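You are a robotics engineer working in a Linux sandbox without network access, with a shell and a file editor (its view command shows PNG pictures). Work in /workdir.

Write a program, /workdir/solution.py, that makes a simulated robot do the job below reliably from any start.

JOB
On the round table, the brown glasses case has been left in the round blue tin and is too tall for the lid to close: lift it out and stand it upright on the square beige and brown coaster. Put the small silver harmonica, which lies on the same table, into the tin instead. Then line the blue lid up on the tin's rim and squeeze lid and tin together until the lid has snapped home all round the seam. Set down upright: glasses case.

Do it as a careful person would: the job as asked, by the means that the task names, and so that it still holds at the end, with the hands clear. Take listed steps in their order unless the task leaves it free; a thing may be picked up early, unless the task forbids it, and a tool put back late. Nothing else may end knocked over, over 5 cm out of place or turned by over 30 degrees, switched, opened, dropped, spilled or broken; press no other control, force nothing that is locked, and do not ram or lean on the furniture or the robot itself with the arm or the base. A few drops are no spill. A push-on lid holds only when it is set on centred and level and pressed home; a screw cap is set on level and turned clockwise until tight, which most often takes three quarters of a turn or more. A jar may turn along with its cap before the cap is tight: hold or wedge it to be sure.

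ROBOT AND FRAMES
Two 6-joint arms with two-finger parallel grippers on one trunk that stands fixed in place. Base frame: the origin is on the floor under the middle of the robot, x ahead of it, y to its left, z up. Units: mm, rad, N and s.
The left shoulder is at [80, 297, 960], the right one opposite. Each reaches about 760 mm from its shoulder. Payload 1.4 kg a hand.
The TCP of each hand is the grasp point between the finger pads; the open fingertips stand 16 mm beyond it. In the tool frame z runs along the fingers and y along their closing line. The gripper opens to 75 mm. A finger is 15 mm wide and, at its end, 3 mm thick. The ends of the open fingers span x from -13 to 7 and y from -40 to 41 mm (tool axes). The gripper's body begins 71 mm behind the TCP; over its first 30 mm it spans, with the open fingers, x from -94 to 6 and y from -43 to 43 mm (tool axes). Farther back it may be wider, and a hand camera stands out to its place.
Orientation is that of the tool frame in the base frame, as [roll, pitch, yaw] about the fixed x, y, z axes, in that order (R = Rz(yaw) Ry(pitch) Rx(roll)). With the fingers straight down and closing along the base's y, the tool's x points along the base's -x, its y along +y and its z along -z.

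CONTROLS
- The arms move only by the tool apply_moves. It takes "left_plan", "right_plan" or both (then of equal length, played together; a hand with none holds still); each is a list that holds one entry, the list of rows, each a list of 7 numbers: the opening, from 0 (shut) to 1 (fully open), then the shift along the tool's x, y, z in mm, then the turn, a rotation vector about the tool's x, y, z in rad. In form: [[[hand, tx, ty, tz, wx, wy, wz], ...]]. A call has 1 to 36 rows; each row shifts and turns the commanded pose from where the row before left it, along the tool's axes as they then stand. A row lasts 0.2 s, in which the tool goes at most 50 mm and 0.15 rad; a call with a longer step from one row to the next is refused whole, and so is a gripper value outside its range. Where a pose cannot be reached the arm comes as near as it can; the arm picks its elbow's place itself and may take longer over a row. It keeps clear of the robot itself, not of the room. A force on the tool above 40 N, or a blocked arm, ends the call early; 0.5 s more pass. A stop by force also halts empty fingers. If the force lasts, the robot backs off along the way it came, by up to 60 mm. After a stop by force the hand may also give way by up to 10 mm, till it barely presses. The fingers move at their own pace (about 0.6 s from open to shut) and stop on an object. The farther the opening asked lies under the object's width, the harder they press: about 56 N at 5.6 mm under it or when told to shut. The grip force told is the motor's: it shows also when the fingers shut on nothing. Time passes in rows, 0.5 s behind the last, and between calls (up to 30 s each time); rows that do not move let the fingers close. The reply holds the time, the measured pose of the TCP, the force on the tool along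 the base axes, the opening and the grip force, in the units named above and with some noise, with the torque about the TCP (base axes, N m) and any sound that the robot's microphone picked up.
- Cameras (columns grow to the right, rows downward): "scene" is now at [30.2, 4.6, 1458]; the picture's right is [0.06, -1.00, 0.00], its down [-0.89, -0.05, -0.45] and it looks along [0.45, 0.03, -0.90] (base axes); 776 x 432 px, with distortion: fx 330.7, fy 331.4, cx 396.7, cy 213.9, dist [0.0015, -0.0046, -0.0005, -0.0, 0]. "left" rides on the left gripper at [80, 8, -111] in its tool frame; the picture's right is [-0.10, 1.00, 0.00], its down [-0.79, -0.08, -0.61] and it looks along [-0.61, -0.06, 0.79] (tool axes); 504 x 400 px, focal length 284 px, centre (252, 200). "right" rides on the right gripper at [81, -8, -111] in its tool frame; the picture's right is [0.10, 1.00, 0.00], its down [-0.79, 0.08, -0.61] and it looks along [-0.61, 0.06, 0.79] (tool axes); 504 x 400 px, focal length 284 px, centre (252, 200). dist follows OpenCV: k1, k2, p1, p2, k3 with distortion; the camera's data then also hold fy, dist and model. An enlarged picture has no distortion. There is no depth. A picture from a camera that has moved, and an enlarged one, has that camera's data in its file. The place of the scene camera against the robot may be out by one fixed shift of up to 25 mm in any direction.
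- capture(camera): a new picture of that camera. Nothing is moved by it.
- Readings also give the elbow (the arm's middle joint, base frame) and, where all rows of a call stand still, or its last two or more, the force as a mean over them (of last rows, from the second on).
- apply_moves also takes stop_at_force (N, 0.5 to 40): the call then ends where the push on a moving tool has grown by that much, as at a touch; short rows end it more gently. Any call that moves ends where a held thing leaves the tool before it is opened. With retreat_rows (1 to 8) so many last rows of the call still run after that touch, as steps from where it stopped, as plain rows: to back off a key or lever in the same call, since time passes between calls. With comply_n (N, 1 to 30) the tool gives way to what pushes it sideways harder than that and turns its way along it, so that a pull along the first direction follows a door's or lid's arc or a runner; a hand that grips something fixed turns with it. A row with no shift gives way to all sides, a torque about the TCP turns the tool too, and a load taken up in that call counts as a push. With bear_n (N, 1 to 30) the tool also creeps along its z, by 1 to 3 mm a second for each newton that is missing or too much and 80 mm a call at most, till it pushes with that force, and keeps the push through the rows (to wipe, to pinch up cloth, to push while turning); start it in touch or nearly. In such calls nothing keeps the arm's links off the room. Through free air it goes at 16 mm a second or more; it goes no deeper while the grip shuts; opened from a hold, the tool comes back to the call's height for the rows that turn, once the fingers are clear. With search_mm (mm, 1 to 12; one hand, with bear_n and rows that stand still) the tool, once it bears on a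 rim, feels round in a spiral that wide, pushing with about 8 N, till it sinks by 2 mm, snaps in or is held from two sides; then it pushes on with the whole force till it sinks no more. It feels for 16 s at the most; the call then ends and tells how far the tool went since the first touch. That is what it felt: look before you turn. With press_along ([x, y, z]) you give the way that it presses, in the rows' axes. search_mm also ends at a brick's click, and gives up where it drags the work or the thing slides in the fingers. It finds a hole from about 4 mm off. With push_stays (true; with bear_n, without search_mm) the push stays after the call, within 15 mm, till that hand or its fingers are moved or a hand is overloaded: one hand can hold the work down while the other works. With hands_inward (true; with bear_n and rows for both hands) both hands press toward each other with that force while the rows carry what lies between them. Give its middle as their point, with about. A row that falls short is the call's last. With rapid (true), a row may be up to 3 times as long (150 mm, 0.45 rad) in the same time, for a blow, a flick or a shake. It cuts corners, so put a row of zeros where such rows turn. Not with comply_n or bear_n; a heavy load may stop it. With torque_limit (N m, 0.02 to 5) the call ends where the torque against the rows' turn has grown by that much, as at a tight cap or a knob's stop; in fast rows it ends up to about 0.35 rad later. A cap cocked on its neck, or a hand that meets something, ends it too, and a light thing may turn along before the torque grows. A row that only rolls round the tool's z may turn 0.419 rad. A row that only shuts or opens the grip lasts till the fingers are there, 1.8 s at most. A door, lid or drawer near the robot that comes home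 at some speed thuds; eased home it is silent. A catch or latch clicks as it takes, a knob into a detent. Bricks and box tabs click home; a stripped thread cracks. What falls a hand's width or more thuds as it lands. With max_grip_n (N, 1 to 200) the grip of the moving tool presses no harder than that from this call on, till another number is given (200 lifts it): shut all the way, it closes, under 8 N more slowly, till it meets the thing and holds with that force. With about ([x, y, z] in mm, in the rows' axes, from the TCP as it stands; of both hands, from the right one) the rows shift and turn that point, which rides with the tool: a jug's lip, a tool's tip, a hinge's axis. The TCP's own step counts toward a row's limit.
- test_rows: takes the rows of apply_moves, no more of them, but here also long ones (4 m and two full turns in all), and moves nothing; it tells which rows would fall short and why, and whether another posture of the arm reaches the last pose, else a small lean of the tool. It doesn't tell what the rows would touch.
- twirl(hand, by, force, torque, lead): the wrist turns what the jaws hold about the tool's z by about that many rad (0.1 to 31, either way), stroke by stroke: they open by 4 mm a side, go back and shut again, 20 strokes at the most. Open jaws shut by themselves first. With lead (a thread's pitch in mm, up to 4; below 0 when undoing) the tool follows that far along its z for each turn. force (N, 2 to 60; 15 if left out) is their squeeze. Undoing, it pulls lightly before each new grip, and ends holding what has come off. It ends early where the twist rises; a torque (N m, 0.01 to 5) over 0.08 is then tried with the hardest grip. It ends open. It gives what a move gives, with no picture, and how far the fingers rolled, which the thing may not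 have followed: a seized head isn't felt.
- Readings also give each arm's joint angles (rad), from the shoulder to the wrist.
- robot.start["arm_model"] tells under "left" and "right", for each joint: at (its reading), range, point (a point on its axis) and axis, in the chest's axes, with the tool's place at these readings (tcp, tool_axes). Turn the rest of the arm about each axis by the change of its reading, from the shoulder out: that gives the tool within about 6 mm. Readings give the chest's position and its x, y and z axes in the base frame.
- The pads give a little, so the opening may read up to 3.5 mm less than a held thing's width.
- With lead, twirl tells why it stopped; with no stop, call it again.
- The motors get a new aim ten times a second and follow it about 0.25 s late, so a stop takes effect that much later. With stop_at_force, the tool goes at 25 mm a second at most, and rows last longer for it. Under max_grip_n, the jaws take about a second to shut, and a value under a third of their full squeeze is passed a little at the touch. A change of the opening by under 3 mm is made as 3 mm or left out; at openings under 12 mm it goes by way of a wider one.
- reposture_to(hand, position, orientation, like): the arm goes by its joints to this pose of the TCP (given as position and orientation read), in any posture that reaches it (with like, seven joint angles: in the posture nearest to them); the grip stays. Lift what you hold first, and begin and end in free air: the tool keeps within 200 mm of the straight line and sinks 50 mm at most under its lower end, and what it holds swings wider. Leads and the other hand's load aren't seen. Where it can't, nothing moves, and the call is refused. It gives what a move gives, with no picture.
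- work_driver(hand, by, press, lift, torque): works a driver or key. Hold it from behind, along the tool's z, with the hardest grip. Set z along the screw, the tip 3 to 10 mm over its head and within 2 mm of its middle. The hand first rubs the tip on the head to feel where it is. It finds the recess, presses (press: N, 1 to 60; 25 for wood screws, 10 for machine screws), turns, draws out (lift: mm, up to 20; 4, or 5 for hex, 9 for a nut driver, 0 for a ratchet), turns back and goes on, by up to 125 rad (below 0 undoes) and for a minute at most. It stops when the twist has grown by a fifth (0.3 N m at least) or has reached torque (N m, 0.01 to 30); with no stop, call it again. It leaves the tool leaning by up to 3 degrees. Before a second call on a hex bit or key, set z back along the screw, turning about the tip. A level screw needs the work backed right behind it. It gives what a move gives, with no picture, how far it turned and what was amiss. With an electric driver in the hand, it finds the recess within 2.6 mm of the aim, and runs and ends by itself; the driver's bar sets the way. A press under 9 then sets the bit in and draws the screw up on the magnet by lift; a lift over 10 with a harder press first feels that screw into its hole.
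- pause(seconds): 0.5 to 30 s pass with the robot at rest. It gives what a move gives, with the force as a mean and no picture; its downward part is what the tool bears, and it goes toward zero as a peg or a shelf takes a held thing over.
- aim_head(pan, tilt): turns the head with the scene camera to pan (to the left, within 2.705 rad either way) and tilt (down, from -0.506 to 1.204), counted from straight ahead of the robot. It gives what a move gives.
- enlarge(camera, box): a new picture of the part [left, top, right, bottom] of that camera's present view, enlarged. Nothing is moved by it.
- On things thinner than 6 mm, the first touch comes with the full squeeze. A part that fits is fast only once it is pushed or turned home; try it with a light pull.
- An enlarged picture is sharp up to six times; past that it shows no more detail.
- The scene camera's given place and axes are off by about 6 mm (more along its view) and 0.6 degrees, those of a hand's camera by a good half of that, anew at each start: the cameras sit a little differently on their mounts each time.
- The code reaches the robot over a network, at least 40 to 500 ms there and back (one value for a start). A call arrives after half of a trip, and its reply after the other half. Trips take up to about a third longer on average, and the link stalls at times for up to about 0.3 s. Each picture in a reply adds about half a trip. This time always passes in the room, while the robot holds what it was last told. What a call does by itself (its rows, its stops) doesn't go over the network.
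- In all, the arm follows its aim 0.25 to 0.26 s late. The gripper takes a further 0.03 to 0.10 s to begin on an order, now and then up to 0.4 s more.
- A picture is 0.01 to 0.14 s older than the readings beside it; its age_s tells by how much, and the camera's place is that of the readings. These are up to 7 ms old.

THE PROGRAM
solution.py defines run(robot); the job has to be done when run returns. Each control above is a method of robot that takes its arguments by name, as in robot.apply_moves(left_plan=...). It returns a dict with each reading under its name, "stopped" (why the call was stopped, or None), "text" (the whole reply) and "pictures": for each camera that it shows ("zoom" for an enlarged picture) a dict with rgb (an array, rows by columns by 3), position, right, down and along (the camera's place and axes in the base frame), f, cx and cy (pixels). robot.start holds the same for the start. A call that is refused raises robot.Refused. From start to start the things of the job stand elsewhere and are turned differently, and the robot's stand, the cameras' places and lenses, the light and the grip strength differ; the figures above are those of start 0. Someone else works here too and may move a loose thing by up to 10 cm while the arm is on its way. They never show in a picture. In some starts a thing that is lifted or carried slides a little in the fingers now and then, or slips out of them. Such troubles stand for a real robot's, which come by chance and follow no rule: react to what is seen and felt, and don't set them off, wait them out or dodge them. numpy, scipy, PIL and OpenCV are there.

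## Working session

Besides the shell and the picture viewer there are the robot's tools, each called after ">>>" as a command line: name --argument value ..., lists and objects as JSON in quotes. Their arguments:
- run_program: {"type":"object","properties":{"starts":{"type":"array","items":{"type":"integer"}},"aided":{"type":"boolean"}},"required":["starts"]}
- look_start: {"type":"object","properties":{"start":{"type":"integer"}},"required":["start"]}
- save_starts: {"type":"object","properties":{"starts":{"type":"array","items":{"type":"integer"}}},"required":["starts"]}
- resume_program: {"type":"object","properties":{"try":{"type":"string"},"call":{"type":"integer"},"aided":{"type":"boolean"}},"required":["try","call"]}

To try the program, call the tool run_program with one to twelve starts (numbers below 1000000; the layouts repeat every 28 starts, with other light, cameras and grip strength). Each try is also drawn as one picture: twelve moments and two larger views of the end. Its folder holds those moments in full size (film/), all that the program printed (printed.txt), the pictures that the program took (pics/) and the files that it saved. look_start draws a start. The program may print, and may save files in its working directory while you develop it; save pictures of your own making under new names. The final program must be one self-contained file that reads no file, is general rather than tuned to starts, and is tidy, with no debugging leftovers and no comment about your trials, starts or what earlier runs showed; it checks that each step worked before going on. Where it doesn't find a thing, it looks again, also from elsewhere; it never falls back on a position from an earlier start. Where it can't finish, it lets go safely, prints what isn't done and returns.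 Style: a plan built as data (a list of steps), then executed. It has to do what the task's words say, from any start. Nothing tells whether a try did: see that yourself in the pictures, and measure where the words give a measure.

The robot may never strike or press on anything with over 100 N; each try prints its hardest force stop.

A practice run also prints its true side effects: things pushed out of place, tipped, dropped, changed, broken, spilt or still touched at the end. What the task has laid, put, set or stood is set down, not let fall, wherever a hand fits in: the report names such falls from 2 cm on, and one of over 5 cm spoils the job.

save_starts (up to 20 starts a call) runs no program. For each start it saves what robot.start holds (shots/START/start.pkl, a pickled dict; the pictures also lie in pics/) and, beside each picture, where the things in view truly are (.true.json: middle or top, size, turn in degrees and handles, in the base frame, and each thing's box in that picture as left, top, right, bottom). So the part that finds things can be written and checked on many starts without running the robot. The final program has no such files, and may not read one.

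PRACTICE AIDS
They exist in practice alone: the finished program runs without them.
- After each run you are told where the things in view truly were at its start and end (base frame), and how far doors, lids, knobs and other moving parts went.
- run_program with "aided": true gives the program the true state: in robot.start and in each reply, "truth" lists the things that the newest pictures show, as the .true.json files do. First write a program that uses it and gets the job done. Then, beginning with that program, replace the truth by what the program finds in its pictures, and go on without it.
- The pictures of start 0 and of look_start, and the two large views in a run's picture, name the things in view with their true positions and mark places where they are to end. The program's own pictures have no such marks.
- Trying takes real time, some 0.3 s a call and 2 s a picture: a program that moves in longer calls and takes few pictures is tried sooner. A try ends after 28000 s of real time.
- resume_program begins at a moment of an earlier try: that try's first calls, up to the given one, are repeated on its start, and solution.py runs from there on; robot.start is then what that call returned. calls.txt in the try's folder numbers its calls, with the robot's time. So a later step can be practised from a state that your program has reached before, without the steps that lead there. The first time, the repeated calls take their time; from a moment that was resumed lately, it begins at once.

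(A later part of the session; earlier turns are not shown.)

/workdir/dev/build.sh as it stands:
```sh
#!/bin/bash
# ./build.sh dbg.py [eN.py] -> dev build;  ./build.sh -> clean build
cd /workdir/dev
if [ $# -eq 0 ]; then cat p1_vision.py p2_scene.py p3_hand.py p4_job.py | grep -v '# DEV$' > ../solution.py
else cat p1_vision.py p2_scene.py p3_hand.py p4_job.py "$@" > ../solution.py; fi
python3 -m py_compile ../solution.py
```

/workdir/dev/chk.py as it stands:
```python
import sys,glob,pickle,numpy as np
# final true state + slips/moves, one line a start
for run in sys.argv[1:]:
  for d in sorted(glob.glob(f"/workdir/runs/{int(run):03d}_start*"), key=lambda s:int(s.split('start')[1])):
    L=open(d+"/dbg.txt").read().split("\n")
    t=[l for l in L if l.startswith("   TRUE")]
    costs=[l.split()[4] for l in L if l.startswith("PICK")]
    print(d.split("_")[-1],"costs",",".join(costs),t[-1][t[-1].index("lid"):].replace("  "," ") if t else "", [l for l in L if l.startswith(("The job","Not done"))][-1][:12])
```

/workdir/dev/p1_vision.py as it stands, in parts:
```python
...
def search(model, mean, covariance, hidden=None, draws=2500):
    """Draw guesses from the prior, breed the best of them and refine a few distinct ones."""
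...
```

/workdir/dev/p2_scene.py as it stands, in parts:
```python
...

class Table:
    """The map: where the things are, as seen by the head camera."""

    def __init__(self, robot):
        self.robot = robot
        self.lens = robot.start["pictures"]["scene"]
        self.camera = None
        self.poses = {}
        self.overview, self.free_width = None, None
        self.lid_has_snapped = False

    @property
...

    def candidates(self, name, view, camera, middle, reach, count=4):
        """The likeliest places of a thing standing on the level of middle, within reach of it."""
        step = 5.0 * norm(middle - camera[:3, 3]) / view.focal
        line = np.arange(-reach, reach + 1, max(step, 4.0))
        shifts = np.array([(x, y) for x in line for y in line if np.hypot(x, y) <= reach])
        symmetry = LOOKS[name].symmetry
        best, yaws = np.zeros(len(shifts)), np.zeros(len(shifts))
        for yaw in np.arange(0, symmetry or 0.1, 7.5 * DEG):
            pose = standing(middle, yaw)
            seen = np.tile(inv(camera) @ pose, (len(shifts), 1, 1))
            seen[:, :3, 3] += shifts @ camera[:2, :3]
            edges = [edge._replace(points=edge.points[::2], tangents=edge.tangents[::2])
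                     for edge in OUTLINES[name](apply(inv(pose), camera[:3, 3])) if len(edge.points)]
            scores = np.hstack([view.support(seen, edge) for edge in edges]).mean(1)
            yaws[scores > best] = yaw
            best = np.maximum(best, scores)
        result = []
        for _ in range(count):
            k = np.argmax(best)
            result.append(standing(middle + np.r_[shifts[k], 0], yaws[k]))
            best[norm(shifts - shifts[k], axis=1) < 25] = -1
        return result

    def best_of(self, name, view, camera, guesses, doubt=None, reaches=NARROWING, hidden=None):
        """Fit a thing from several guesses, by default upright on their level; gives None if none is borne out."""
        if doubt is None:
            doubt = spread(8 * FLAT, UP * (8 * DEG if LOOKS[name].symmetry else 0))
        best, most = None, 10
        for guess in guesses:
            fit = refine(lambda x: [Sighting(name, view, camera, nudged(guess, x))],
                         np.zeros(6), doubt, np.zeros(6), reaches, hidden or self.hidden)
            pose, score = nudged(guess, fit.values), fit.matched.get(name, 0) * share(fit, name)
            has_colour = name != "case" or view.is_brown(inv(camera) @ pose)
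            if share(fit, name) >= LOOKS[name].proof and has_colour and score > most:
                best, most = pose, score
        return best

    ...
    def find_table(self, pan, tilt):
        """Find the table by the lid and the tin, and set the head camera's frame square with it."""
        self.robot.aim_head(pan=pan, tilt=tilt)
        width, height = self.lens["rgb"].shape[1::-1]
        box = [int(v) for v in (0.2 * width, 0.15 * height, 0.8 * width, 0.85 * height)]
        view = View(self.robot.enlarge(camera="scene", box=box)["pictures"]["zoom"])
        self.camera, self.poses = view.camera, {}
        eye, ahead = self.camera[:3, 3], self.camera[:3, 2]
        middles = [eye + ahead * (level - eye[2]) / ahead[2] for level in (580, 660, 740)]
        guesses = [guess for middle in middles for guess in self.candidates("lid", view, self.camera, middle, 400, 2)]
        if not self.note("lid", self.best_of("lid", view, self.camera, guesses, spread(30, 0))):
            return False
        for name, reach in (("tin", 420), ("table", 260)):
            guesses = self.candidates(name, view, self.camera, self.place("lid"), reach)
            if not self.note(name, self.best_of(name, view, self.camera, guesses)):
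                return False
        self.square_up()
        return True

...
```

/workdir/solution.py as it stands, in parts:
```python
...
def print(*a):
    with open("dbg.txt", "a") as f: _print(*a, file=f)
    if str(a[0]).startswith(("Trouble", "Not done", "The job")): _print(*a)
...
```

>>> run_program --starts '[3,39,41,17]' --aided true

```text
start 3: the program ran to its end; ended at 365 s after 252 calls; force stops 0; side effects: none; picture: runs/022_start3/film.png
truly, at the start (base frame, mm): glasses case middle [430.0, 230.0, 709.0], turned 90.0 degrees; coaster middle [565.0, 120.0, 662.0], turned 90.0 degrees; harmonica middle [573.0, -48.0, 670.0], turned -151.0 degrees; biscuit tin top [430.0, 230.0, 664.0], turned 90.0 degrees; biscuit tin middle [430.0, 230.0, 702.0], turned 90.0 degrees; lid middle [390.0, 20.0, 677.0], turned 90.0 degrees; controller piano seventh d key middle [290.0, 519.0, 758.0], slid to -0.0 (shut 0.0, open 10.0); controller piano seventh e key middle [315.0, 521.0, 758.0], slid to -0.0 (shut 0.0, open 10.0); controller piano seventh f key middle [335.0, 521.0, 758.0], slid to -0.0 (shut 0.0, open 10.0); controller piano seventh c key middle [264.0, 517.0, 758.0], slid to -0.0 (shut 0.0, open 10.0); controller piano sixth b key middle [245.0, 514.0, 758.0], slid to -0.0 (shut 0.0, open 10.0); controller piano seventh g key middle [360.0, 524.0, 758.0], slid to -0.0 (shut 0.0, open 10.0); controller piano sixth a key middle [220.0, 512.0, 758.0], slid to -0.0 (shut 0.0, open 10.0); controller piano seventh a key middle [385.0, 526.0, 758.0], slid to -0.0 (shut 0.0, open 10.0); controller piano sixth g key middle [195.0, 509.0, 758.0], slid to -0.0 (shut 0.0, open 10.0); controller piano seventh b key middle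 [410.0, 528.0, 758.0], slid to -0.0 (shut 0.0, open 10.0)
truly, at the end (base frame, mm): glasses case middle [568.0, 121.0, 710.0], turned 179.0 degrees; coaster middle [565.0, 120.0, 662.0], turned 90.0 degrees; biscuit tin middle [432.0, 230.0, 702.0], turned 90.0 degrees; controller piano sixth b key middle [245.0, 514.0, 758.0], slid to -0.0 (shut 0.0, open 10.0); controller piano sixth a key middle [220.0, 512.0, 758.0], slid to -0.0 (shut 0.0, open 10.0); controller piano seventh c key middle [264.0, 517.0, 758.0], slid to -0.0 (shut 0.0, open 10.0); controller piano sixth a sharp key middle [231.0, 548.0, 770.0], slid to -0.0 (shut 0.0, open 10.0); controller piano sixth g key middle [195.0, 509.0, 758.0], slid to -0.0 (shut 0.0, open 10.0); controller piano sixth g sharp key middle [205.0, 545.0, 770.0], slid to -0.0 (shut 0.0, open 10.0); controller piano seventh d key middle [290.0, 519.0, 758.0], slid to -0.0 (shut 0.0, open 10.0); controller piano seventh c sharp key middle [273.0, 551.0, 770.0], slid to -0.0 (shut 0.0, open 10.0); controller piano sixth f key middle [170.0, 507.0, 758.0], slid to -0.0 (shut 0.0, open 10.0); controller piano sixth f sharp key middle [178.0, 543.0, 770.0], slid to -0.0 (shut 0.0, open 10.0); controller piano seventh d sharp key middle [301.0, 554.0, 770.0], slid to -0.0 (shut 0.0, open 10.0); controller piano seventh e key middle [315.0, 521.0, 758.0], slid to -0.0 (shut 0.0, open 10.0); controller piano seventh f key middle [335.0, 521.0, 758.0], slid to -0.0 (shut 0.0, open 10.0)
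truly, parts that move: controller piano seventh d key slides from 0 (shut) to 10 (open) mm: -0 at the start, -0 to -0 on the way, -0 at the end; controller piano seventh e key slides from 0 (shut) to 10 (open) mm: -0 at the start, -0 to -0 on the way, -0 at the end; controller piano seventh f key slides from 0 (shut) to 10 (open) mm: -0 at the start, -0 to -0 on the way, -0 at the end; controller piano seventh c key slides from 0 (shut) to 10 (open) mm: -0 at the start, -0 to -0 on the way, -0 at the end; controller piano sixth b key slides from 0 (shut) to 10 (open) mm: -0 at the start, -0 to -0 on the way, -0 at the end; controller piano seventh g key slides from 0 (shut) to 10 (open) mm: -0 at the start, -0 to -0 on the way, -0 at the end; controller piano sixth a key slides from 0 (shut) to 10 (open) mm: -0 at the start, -0 to -0 on the way, -0 at the end; controller piano seventh a key slides from 0 (shut) to 10 (open) mm: -0 at the start, -0 to -0 on the way, -0 at the end
Trouble: the harmonica is not where it was
Trouble (injected) mode 0 try 1 ok False real False [-2.9  9.9 14.  -2.4  0.1  0.3]
Trouble (injected) mode 0 try 2 ok False real False [-3.2 11.4 14.5 -1.6 -0.2 -0.2]
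Trouble (injected) mode 0 try 3 ok False real False [-3.6 12.7 14.8 -1.1 -0.4 -0.3]
Trouble (injected) mode 0 try 4 ok False real False [-1.   6.9 10.1 -6.1 -0.6  0.4]
Trouble: the lid does not go over the rim
Trouble (injected) mode 0 try 5 ok True real True [-0.7 -0.3  2.1 -0.  -0.1  0.3]
The job is done.

start 39: the program ran to its end; ended at 186 s after 133 calls; force stops 0; side effects: none; picture: runs/022_start39/film.png
truly, at the start (base frame, mm): glasses case middle [380.0, 280.0, 709.0], turned 90.0 degrees; coaster middle [515.0, 170.0, 662.0], turned 90.0 degrees; harmonica middle [588.0, -6.0, 670.0], turned 157.0 degrees; biscuit tin top [380.0, 280.0, 664.0], turned 90.0 degrees; biscuit tin middle [380.0, 280.0, 702.0], turned 90.0 degrees; lid middle [340.0, 70.0, 677.0], turned 90.0 degrees; controller piano seventh f key middle [284.0, 571.0, 758.0], slid to -0.0 (shut 0.0, open 10.0); controller piano seventh g key middle [310.0, 574.0, 758.0], slid to -0.0 (shut 0.0, open 10.0); controller piano seventh e key middle [265.0, 571.0, 758.0], slid to -0.0 (shut 0.0, open 10.0); controller piano seventh d key middle [240.0, 569.0, 758.0], slid to -0.0 (shut 0.0, open 10.0); controller piano seventh a key middle [335.0, 576.0, 758.0], slid to -0.0 (shut 0.0, open 10.0); controller piano seventh c key middle [214.0, 567.0, 758.0], slid to -0.0 (shut 0.0, open 10.0); controller piano seventh b key middle [360.0, 578.0, 758.0], slid to -0.0 (shut 0.0, open 10.0); controller piano sixth b key middle [195.0, 564.0, 758.0], slid to -0.0 (shut 0.0, open 10.0); stand magnifier middle [570.0, 310.0, 733.0], turned 82.0 degrees; controller piano eighth c key middle [380.0, 589.0, 758.0], slid to -0.0 (shut 0.0, open 10.0)
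truly, at the end (base frame, mm): glasses case middle [517.0, 170.0, 710.0], turned -89.0 degrees; coaster middle [515.0, 170.0, 662.0], turned 90.0 degrees; biscuit tin middle [380.0, 280.0, 702.0], turned 90.0 degrees; mixer gain knob middle [425.0, -413.0, 896.0], turned to 108.0 degrees (shut 0.0, open 270.0); mixer spare plug middle [470.0, -407.0, 945.0], turned 60.0 degrees; mixer mic plug middle [455.0, -432.0, 945.0], turned 60.0 degrees; controller piano seventh d key middle [240.0, 569.0, 758.0], slid to -0.0 (shut 0.0, open 10.0); controller piano seventh c key middle [214.0, 567.0, 758.0], slid to -0.0 (shut 0.0, open 10.0); controller piano seventh e key middle [265.0, 571.0, 758.0], slid to -0.0 (shut 0.0, open 10.0); controller piano sixth b key middle [195.0, 564.0, 758.0], slid to -0.0 (shut 0.0, open 10.0); controller piano seventh f key middle [284.0, 571.0, 758.0], slid to -0.0 (shut 0.0, open 10.0); controller piano sixth a key middle [170.0, 562.0, 758.0], slid to -0.0 (shut 0.0, open 10.0); controller piano seventh g key middle [310.0, 574.0, 758.0], slid to -0.0 (shut 0.0, open 10.0); controller piano seventh c sharp key middle [223.0, 601.0, 770.0], slid to -0.0 (shut 0.0, open 10.0); controller piano seventh d sharp key middle [251.0, 604.0, 770.0], slid to -0.0 (shut 0.0, open 10.0); controller piano sixth a sharp key middle [181.0, 598.0, 770.0], slid to -0.0 (shut 0.0, open 10.0)
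truly, parts that move: controller piano seventh f key slides from 0 (shut) to 10 (open) mm: -0 at the start, -0 to -0 on the way, -0 at the end; controller piano seventh g key slides from 0 (shut) to 10 (open) mm: -0 at the start, -0 to -0 on the way, -0 at the end; controller piano seventh e key slides from 0 (shut) to 10 (open) mm: -0 at the start, -0 to -0 on the way, -0 at the end; controller piano seventh d key slides from 0 (shut) to 10 (open) mm: -0 at the start, -0 to -0 on the way, -0 at the end; controller piano seventh a key slides from 0 (shut) to 10 (open) mm: -0 at the start, -0 to -0 on the way, -0 at the end; controller piano seventh c key slides from 0 (shut) to 10 (open) mm: -0 at the start, -0 to -0 on the way, -0 at the end; controller piano seventh b key slides from 0 (shut) to 10 (open) mm: -0 at the start, -0 to -0 on the way, -0 at the end; controller piano sixth b key slides from 0 (shut) to 10 (open) mm: -0 at the start, -0 to -0 on the way, -0 at the end
Trouble (injected) mode 1 try 1 ok False real False [16.5 -1.4 11.1  1.3  7.5  0.1]
Trouble (injected) mode 1 try 2 ok True real True [-0.2 -0.3  2.3  0.   0.8 -0.1]
The job is done.

start 41: the program ran to its end; ended at 204 s after 137 calls; force stops 0; side effects: none; picture: runs/022_start41/film.png
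truly, at the start (base frame, mm): glasses case middle [480.0, 230.0, 709.0], turned 90.0 degrees; coaster middle [615.0, 120.0, 662.0], turned 90.0 degrees; harmonica middle [609.0, -67.0, 670.0], turned -9.0 degrees; biscuit tin top [480.0, 230.0, 664.0], turned 90.0 degrees; biscuit tin middle [480.0, 230.0, 702.0], turned 90.0 degrees; lid middle [440.0, 20.0, 677.0], turned 90.0 degrees; controller piano seventh f key middle [385.0, 521.0, 758.0], slid to -0.0 (shut 0.0, open 10.0); controller piano seventh e key middle [365.0, 521.0, 758.0], slid to -0.0 (shut 0.0, open 10.0); controller piano seventh d key middle [340.0, 519.0, 758.0], slid to -0.0 (shut 0.0, open 10.0); controller piano seventh g key middle [410.0, 524.0, 758.0], slid to -0.0 (shut 0.0, open 10.0); controller piano seventh c key middle [314.0, 517.0, 758.0], slid to -0.0 (shut 0.0, open 10.0); controller piano seventh a key middle [435.0, 526.0, 758.0], slid to -0.0 (shut 0.0, open 10.0); controller piano sixth b key middle [295.0, 514.0, 758.0], slid to -0.0 (shut 0.0, open 10.0); controller piano seventh b key middle [460.0, 528.0, 758.0], slid to -0.0 (shut 0.0, open 10.0); controller piano sixth a key middle [270.0, 512.0, 758.0], slid to -0.0 (shut 0.0, open 10.0); controller piano seventh f sharp key middle [393.0, 558.0, 770.0], slid to -0.0 (shut 0.0, open 10.0)
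truly, at the end (base frame, mm): glasses case middle [619.0, 119.0, 710.0], turned 179.0 degrees; coaster middle [615.0, 120.0, 662.0], turned 90.0 degrees; biscuit tin middle [480.0, 230.0, 702.0], turned 90.0 degrees; controller piano sixth g key middle [245.0, 509.0, 758.0], slid to -0.0 (shut 0.0, open 10.0); controller piano sixth f key middle [220.0, 507.0, 758.0], slid to -0.0 (shut 0.0, open 10.0); controller piano sixth a key middle [270.0, 512.0, 758.0], slid to -0.0 (shut 0.0, open 10.0); controller piano sixth e key middle [201.0, 507.0, 758.0], slid to -0.0 (shut 0.0, open 10.0); controller piano sixth f sharp key middle [228.0, 543.0, 770.0], slid to -0.0 (shut 0.0, open 10.0); controller piano sixth g sharp key middle [255.0, 545.0, 770.0], slid to -0.0 (shut 0.0, open 10.0); controller piano sixth b key middle [295.0, 514.0, 758.0], slid to -0.0 (shut 0.0, open 10.0); controller piano sixth a sharp key middle [281.0, 548.0, 770.0], slid to -0.0 (shut 0.0, open 10.0); controller piano sixth d sharp key middle [186.0, 539.0, 770.0], slid to -0.0 (shut 0.0, open 10.0); controller piano sixth d key middle [175.0, 505.0, 758.0], slid to -0.0 (shut 0.0, open 10.0); controller piano seventh c key middle [314.0, 517.0, 758.0], slid to -0.0 (shut 0.0, open 10.0); controller piano seventh c sharp key middle [323.0, 552.0, 770.0], slid to -0.0 (shut 0.0, open 10.0); controller piano seventh d key middle [340.0, 519.0, 758.0], slid to -0.0 (shut 0.0, open 10.0)
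truly, parts that move: controller piano seventh f key slides from 0 (shut) to 10 (open) mm: -0 at the start, -0 to -0 on the way, -0 at the end; controller piano seventh e key slides from 0 (shut) to 10 (open) mm: -0 at the start, -0 to -0 on the way, -0 at the end; controller piano seventh d key slides from 0 (shut) to 10 (open) mm: -0 at the start, -0 to -0 on the way, -0 at the end; controller piano seventh g key slides from 0 (shut) to 10 (open) mm: -0 at the start, -0 to -0 on the way, -0 at the end; controller piano seventh c key slides from 0 (shut) to 10 (open) mm: -0 at the start, -0 to -0 on the way, -0 at the end; controller piano seventh a key slides from 0 (shut) to 10 (open) mm: -0 at the start, -0 to -0 on the way, -0 at the end; controller piano sixth b key slides from 0 (shut) to 10 (open) mm: -0 at the start, -0 to -0 on the way, -0 at the end; controller piano seventh b key slides from 0 (shut) to 10 (open) mm: -0 at the start, -0 to -0 on the way, -0 at the end
Trouble (injected) mode 2 try 1 ok False real False [-1.2  2.1  7.9 -5.2 -0.7  0.5]
The job is done.

start 17: the program ran to its end; ended at 199 s after 127 calls; force stops 0; side effects: none; picture: runs/022_start17/film.png
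truly, at the start (base frame, mm): glasses case middle [380.0, 280.0, 709.0], turned 90.0 degrees; coaster middle [515.0, 170.0, 662.0], turned 90.0 degrees; harmonica middle [550.0, 12.0, 670.0], turned 165.0 degrees; biscuit tin top [380.0, 280.0, 664.0], turned 90.0 degrees; biscuit tin middle [380.0, 280.0, 702.0], turned 90.0 degrees; lid middle [340.0, 70.0, 677.0], turned 90.0 degrees; controller piano seventh f key middle [285.0, 571.0, 758.0], slid to -0.0 (shut 0.0, open 10.0); controller piano seventh e key middle [266.0, 571.0, 758.0], slid to -0.0 (shut 0.0, open 10.0); controller piano seventh d key middle [240.0, 569.0, 758.0], slid to -0.0 (shut 0.0, open 10.0); controller piano seventh c key middle [214.0, 566.0, 758.0], slid to -0.0 (shut 0.0, open 10.0); controller piano seventh g key middle [310.0, 574.0, 758.0], slid to -0.0 (shut 0.0, open 10.0); controller piano sixth b key middle [196.0, 564.0, 758.0], slid to -0.0 (shut 0.0, open 10.0); controller piano seventh a key middle [335.0, 576.0, 758.0], slid to -0.0 (shut 0.0, open 10.0); stand magnifier middle [570.0, 310.0, 733.0], turned 82.0 degrees; controller piano seventh b key middle [360.0, 578.0, 758.0], slid to -0.0 (shut 0.0, open 10.0); controller piano seventh d sharp key middle [251.0, 604.0, 770.0], slid to -0.0 (shut 0.0, open 10.0)
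truly, at the end (base frame, mm): glasses case middle [514.0, 169.0, 710.0], turned 91.0 degrees; coaster middle [515.0, 170.0, 662.0], turned 90.0 degrees; biscuit tin middle [380.0, 280.0, 702.0], turned 90.0 degrees; mixer gain knob middle [425.0, -413.0, 896.0], turned to 108.0 degrees (shut 0.0, open 270.0); mixer spare plug middle [470.0, -407.0, 945.0], turned 60.0 degrees; mixer out plug middle [524.0, -332.0, 941.0], turned 60.0 degrees; mixer mic plug middle [455.0, -433.0, 945.0], turned 60.0 degrees; controller piano seventh d key middle [240.0, 569.0, 758.0], slid to -0.0 (shut 0.0, open 10.0); controller piano seventh c key middle [214.0, 566.0, 758.0], slid to -0.0 (shut 0.0, open 10.0); controller piano seventh e key middle [266.0, 571.0, 758.0], slid to -0.0 (shut 0.0, open 10.0); controller piano sixth b key middle [196.0, 564.0, 758.0], slid to -0.0 (shut 0.0, open 10.0); controller piano seventh f key middle [285.0, 571.0, 758.0], slid to -0.0 (shut 0.0, open 10.0); controller piano sixth a key middle [170.0, 561.0, 758.0], slid to -0.0 (shut 0.0, open 10.0); controller piano seventh g key middle [310.0, 574.0, 758.0], slid to -0.0 (shut 0.0, open 10.0); controller piano seventh c sharp key middle [223.0, 601.0, 770.0], slid to -0.0 (shut 0.0, open 10.0); controller piano seventh d sharp key middle [251.0, 604.0, 770.0], slid to -0.0 (shut 0.0, open 10.0)
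truly, parts that move: controller piano seventh f key slides from 0 (shut) to 10 (open) mm: -0 at the start, -0 to -0 on the way, -0 at the end; controller piano seventh e key slides from 0 (shut) to 10 (open) mm: -0 at the start, -0 to -0 on the way, -0 at the end; controller piano seventh d key slides from 0 (shut) to 10 (open) mm: -0 at the start, -0 to -0 on the way, -0 at the end; controller piano seventh c key slides from 0 (shut) to 10 (open) mm: -0 at the start, -0 to -0 on the way, -0 at the end; controller piano seventh g key slides from 0 (shut) to 10 (open) mm: -0 at the start, -0 to -0 on the way, -0 at the end; controller piano sixth b key slides from 0 (shut) to 10 (open) mm: -0 at the start, -0 to -0 on the way, -0 at the end; controller piano seventh a key slides from 0 (shut) to 10 (open) mm: -0 at the start, -0 to -0 on the way, -0 at the end; controller piano seventh b key slides from 0 (shut) to 10 (open) mm: -0 at the start, -0 to -0 on the way, -0 at the end
Trouble (injected) mode 1 try 1 ok False real False [17.3 -1.  11.3  0.7  7.8 -0. ]
Trouble (injected) mode 1 try 2 ok True real True [-0.1 -0.5  2.4  0.2  0.7  0.1]
The job is done.
```

```bash
cd /workdir/dev && python3 chk.py 022; tail -22 ../runs/022_start41/dbg.txt | cut -c1-230; echo; grep -n -A40 "does not go over" ../runs/022_start3/dbg.txt | cut -c1-200 | head -14
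```

```text
start3 costs 37,50,34,13,0,0 lid [ 0. 0. 71.] 120/0 coa [ 133. -110.  0.] 90/0 cas [ 136. -109.  5.] 179/0 har [1. 0. 4.] 179/0 The job is d
start17 costs 32,22,0 lid [ 1. 0. 70.] 136/0 coa [ 135. -110.  0.] 90/0 cas [ 134. -111.  5.] 91/0 har [3. 0. 4.] -179/0 The job is d
start39 costs 35,34,0 lid [ 0. 0. 71.] 122/0 coa [ 135. -110.  0.] 90/0 cas [ 137. -110.  5.] -89/0 har [6. 1. 4.] 180/0 The job is d
start41 costs 52,42,22,3 lid [ 0. 0. 71.] 120/0 coa [ 135. -110.  0.] 90/0 cas [ 139. -111.  5.] 179/0 har [3. 0. 4.] 0/0 The job is d
PICK lid left cost 3 gap 50 [452.8  24.  711.3 -30.    5.   -0. ] off [-0.6  0.3 38.5] goal [ 0.  0. 72.] 30 twist 0 leeway [ 46.4 174.8  -0.1] [ 85.  199.6  -0.1]
 look#26 l [459.9  32.2 765.  -30.3   6.8   2. ] err [16.5  7.4 12.6  3.4 -1.4  1. ] lid44/44 cas36/37 tab15/16 tin15/15 coa29/29
 look#27 l [452.4  27.8 737.2 -30.3   5.    1. ] err [16.3  7.7 12.3  3.6 -1.8  1.1] lid42/42 cas25/26 tab10/12 tin7/7 coa18/20
 look#28 l [453.4  22.7 711.3 -30.    5.   -0.1] err [16.1  7.6 12.7  3.6 -1.8  1.2] lid41/42 cas17/18 tab5/5 tin8/8 coa17/17
    gripped gap 19.9 grip change [ 1.4  0.  -0.4  0.  -0.   0. ]
 look#29 l [473.1 233.4 841.9  -0.2  10.4  -1.6] err [11.3  3.5 12.8  2.4 -0.4  1. ] lid83/89 tin47/49
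    LID off [-18.4  -1.4 131.4] axis [-6.   1.2] TRUE (array([-18.,  -2., 131.]), 5, [480.0, 230.0])
 look#31 l [478.7 239.2 831.5   0.1  10.6  -1.2] err [11.3  2.8 13.7  2.2 -0.1  1. ] lid83/87 tin45/45
    LID off [-12.9   4.7 121. ] axis [-6.3  0.7] TRUE (array([-13.,   5., 120.]), 6, [480.0, 230.0])
 look#33 l [479.2 241.1 816.   -0.   11.4  -0.2] err [10.6  3.3 14.4  2.7  0.   1.1] lid77/79 tin37/37
    LID off [-12.4   6.8 105.5] axis [-7.1 -0.3] TRUE (array([-12.,   7., 104.]), 7, [480.0, 230.0])
 look#35 l [481.5 240.8 802.    0.   11.5  -0.1] err [11.2  2.5 15.5  2.8 -0.1  1.1] lid69/72 tin34/34
    LID off [-10.    6.8  91.8] axis [-6.8 -0.4] TRUE (array([-9.,  7., 90.]), 7, [480.0, 230.0])
 look#37 l [488.3 238.7 799.   -0.3  10.3  -0.9] err [10.9  2.  15.4  2.9  0.1  1.1] lid66/76 tin25/25
    LID off [-3.9  4.1 88.6] axis [-4.5  0.8] TRUE (array([-3.,  4., 86.]), 4, [480.0, 230.0])
 look#39 l [492.1 238.9 789.8   0.4   4.9  -1.7] err [11.2  1.8 15.1  2.4  0.   1.4] lid70/77 tin25/25
    LID off [-1.4  3.6 79.9] axis [-0.8  5.2] TRUE (array([-1.,  4., 78.]), 5, [480.0, 230.0])
Trouble (injected) mode 2 try 1 ok False real False [-1.2  2.1  7.9 -5.2 -0.7  0.5]
  c129 t195 l p [493.1 240.4 763.7] F [-7.7  1.3 13.5] gap 43.8 0.1  ['heard: snap']
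SURVEY#41 tin [493.5 233.8 672.9] har [0. 0. 4.] 0 lid [-0.5 -0.1 72. ] 30 coa [ 134.8 -109.7   -0. ] 0 cas [ 139.8 -110.6    5. ] 177 missing []
   TRUE tin [480. 230. 660.] lid [ 0.  0. 71.] 120/0 coa [ 135. -110.    0.] 90/0 cas [ 139. -111.    5.] 179/0 har [3. 0. 4.] 0/0
The job is done.

110:Trouble: the lid does not go over the rim
111-SURVEY#80 tin [445.5 224.7 664.3] lid [ -45.3 -209.2    0. ] -0 coa [ 132.5 -110.2    0. ] -0 cas [ 136.  -108.9    5. ] 177 har [ 0.3 -3.2  4. ] -2 missing []
112-   TRUE tin [432. 230. 660.] lid [ -44. -209.    0.] 89/0 coa [ 133. -110.    0.] 90/0 cas [ 136. -109.    5.] 179/0 har [1. 0. 4.] 179/0
113-Next: line the lid up and press it home
114-PICK lid left cost 0 gap 50 [400.2  15.5 702.3 -45.   -0.   -0. ] off [ 0.  0. 38.] goal [ 0.  0. 72.] 30 twist 0 leeway [ 51.8 148.2   0.1] [ 97.1 170.9   0.1]
115- look#81 l [403.6  13.5 763.  -44.5   0.1  -0.3] err [13.7 -7.9  1.9  0.1 -2.6 -0.6] coa18/19 tin3/3 tab14/15 lid41/42 cas11/13
116- look#82 l [400.6  15.9 729.  -45.1   0.1  -0.1] err [13.8 -7.3  2.2  0.1 -2.6 -0.6] coa14/15 tin4/4 tab8/11 lid41/41 cas1/1
117- look#83 l [398.7  16.9 702.1 -45.1  -0.2  -0.1] err [13.6 -6.8  2.4  0.  -2.5 -0.5] coa10/11 tab4/6 lid39/39 tin4/4
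118-    gripped gap 19.9 grip change [-2.4  0.  -0.6  0.  -0.3 -0. ]
119- look#84 l [428.8 225.3 843.6 -15.    7.4  -0.2] err [11.8 -7.1  7.7  0.1 -2.8 -0.5] lid79/90 tin49/49
120-    LID off [-11.3  -1.  142.7] axis [-7.6  1.5] TRUE (array([-10.,  -1., 140.]), 7, [432.0, 230.0])
121- look#86 l [430.3 228.4 821.5 -15.    6.8  -1.1] err [11.8 -7.5  7.2 -0.1 -2.7 -0.5] lid75/87 tin42/42
122-    LID off [-10.2   2.3 120.7] axis [-6.3  2.2] TRUE (array([ -9.,   2., 119.]), 7, [432.0, 230.0])
123- look#88 l [428.8 229.  806.3 -15.4   7.   -0.9] err [11.9 -6.8  7.3 -0.1 -2.8 -0.5] lid68/77 tin24/24
```

```bash
cd /workdir/dev && ./build.sh && cp p1_vision.py p2_scene.py p3_hand.py p4_job.py bak/ && python3 - <<'E'
import ast,re,collections
src=open("/workdir/solution.py").read(); tree=ast.parse(src)
loads=collections.Counter(); defs=set()
for n in ast.walk(tree):
    if isinstance(n,ast.Name): (loads.update([n.id]) if isinstance(n.ctx,ast.Load) else defs.add(n.id))
    elif isinstance(n,ast.Attribute): (loads.update([n.attr]) if isinstance(n.ctx,ast.Load) else defs.add(n.attr))
    elif isinstance(n,(ast.FunctionDef,ast.ClassDef)): defs.add(n.name)
    elif isinstance(n,ast.alias): defs.add(n.asname or n.name)
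print("unused:",sorted(d for d in defs if not loads[d]))
for f in ast.walk(tree):
    if isinstance(f,ast.FunctionDef):
        used={n.id for n in ast.walk(f) if isinstance(n,ast.Name) and isinstance(n.ctx,ast.Load)}
        for a in f.args.args:
            if a.arg not in used: print("unused arg",f.name,a.arg)
        for n in ast.walk(f):
            if isinstance(n,ast.Name) and isinstance(n.ctx,ast.Store) and n.id not in used and n.id!="_": print("unused local",f.name,n.id)
print([l for l in src.split("\n") if re.search(r"print\(|open\(|truth|DEV|debug|pickle|trial|start [0-9]",l)])
print(max(map(len,src.split("\n"))),len(src.split("\n")))
E
```

```text
unused: ['_', '__init__', 'run']
unused arg coaster_outline eye
unused arg harmonica_outline eye
unused arg fingers_outline eye
unused arg candidates self
['            print("Next:", left_to_do[0].title)', '            print("Trouble:", trouble)', '    print("Not done: " + "; ".join(step.title for step in left_to_do) if left_to_do else "The job is done.")']
119 1270
```

```bash
cd /workdir/dev && python3 - <<'E'
import re,textwrap
s=open("p2_scene.py").read()
a=s.index("    def candidates(self"); b=s.index("    def best_of(self")
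body=textwrap.dedent(s[a:b]).replace("def candidates(self, ","def candidates(")
s=s[:a]+s[b:]
s=s.replace("class Table:",body.rstrip("\n")+"\n\n\nclass Table:").replace("self.candidates(","candidates(")
open("p2_scene.py","w").write(s)
E
./build.sh && diff bak/p2_scene.py p2_scene.py; cp p2_scene.py bak/
```

```text
48a49,72
> def candidates(name, view, camera, middle, reach, count=4):
>     """The likeliest places of a thing standing on the level of middle, within reach of it."""
>     step = 5.0 * norm(middle - camera[:3, 3]) / view.focal
>     line = np.arange(-reach, reach + 1, max(step, 4.0))
>     shifts = np.array([(x, y) for x in line for y in line if np.hypot(x, y) <= reach])
>     symmetry = LOOKS[name].symmetry
>     best, yaws = np.zeros(len(shifts)), np.zeros(len(shifts))
>     for yaw in np.arange(0, symmetry or 0.1, 7.5 * DEG):
>         pose = standing(middle, yaw)
>         seen = np.tile(inv(camera) @ pose, (len(shifts), 1, 1))
>         seen[:, :3, 3] += shifts @ camera[:2, :3]
>         edges = [edge._replace(points=edge.points[::2], tangents=edge.tangents[::2])
>                  for edge in OUTLINES[name](apply(inv(pose), camera[:3, 3])) if len(edge.points)]
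>         scores = np.hstack([view.support(seen, edge) for edge in edges]).mean(1)
>         yaws[scores > best] = yaw
>         best = np.maximum(best, scores)
>     result = []
>     for _ in range(count):
>         k = np.argmax(best)
>         result.append(standing(middle + np.r_[shifts[k], 0], yaws[k]))
>         best[norm(shifts - shifts[k], axis=1) < 25] = -1
>     return result
> 
> 
145,167d168
<     def candidates(self, name, view, camera, middle, reach, count=4):
<         """The likeliest places of a thing standing on the level of middle, within reach of it."""
<         step = 5.0 * norm(middle - camera[:3, 3]) / view.focal
<         line = np.arange(-reach, reach + 1, max(step, 4.0))
<         shifts = np.array([(x, y) for x in line for y in line if np.hypot(x, y) <= reach])
<         symmetry = LOOKS[name].symmetry
<         best, yaws = np.zeros(len(shifts)), np.zeros(len(shifts))
<         for yaw in np.arange(0, symmetry or 0.1, 7.5 * DEG):
<             pose = standing(middle, yaw)
<             seen = np.tile(inv(camera) @ pose, (len(shifts), 1, 1))
<             seen[:, :3, 3] += shifts @ camera[:2, :3]
<             edges = [edge._replace(points=edge.points[::2], tangents=edge.tangents[::2])
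<                      for edge in OUTLINES[name](apply(inv(pose), camera[:3, 3])) if len(edge.points)]
<             scores = np.hstack([view.support(seen, edge) for edge in edges]).mean(1)
<             yaws[scores > best] = yaw
<             best = np.maximum(best, scores)
<         result = []
<         for _ in range(count):
<             k = np.argmax(best)
<             result.append(standing(middle + np.r_[shifts[k], 0], yaws[k]))
<             best[norm(shifts - shifts[k], axis=1) < 25] = -1
<         return result
< 
197c198
<         guesses = [guess for middle in middles for guess in self.candidates("lid", view, self.camera, middle, 400, 2)]
---
>         guesses = [guess for middle in middles for guess in candidates("lid", view, self.camera, middle, 400, 2)]
201c202
<             guesses = self.candidates(name, view, self.camera, self.place("lid"), reach)
---
>             guesses = candidates(name, view, self.camera, self.place("lid"), reach)
239c240
<                    for guess in self.candidates(name, view, camera, middle, reach)
---
>                    for guess in candidates(name, view, camera, middle, reach)
```

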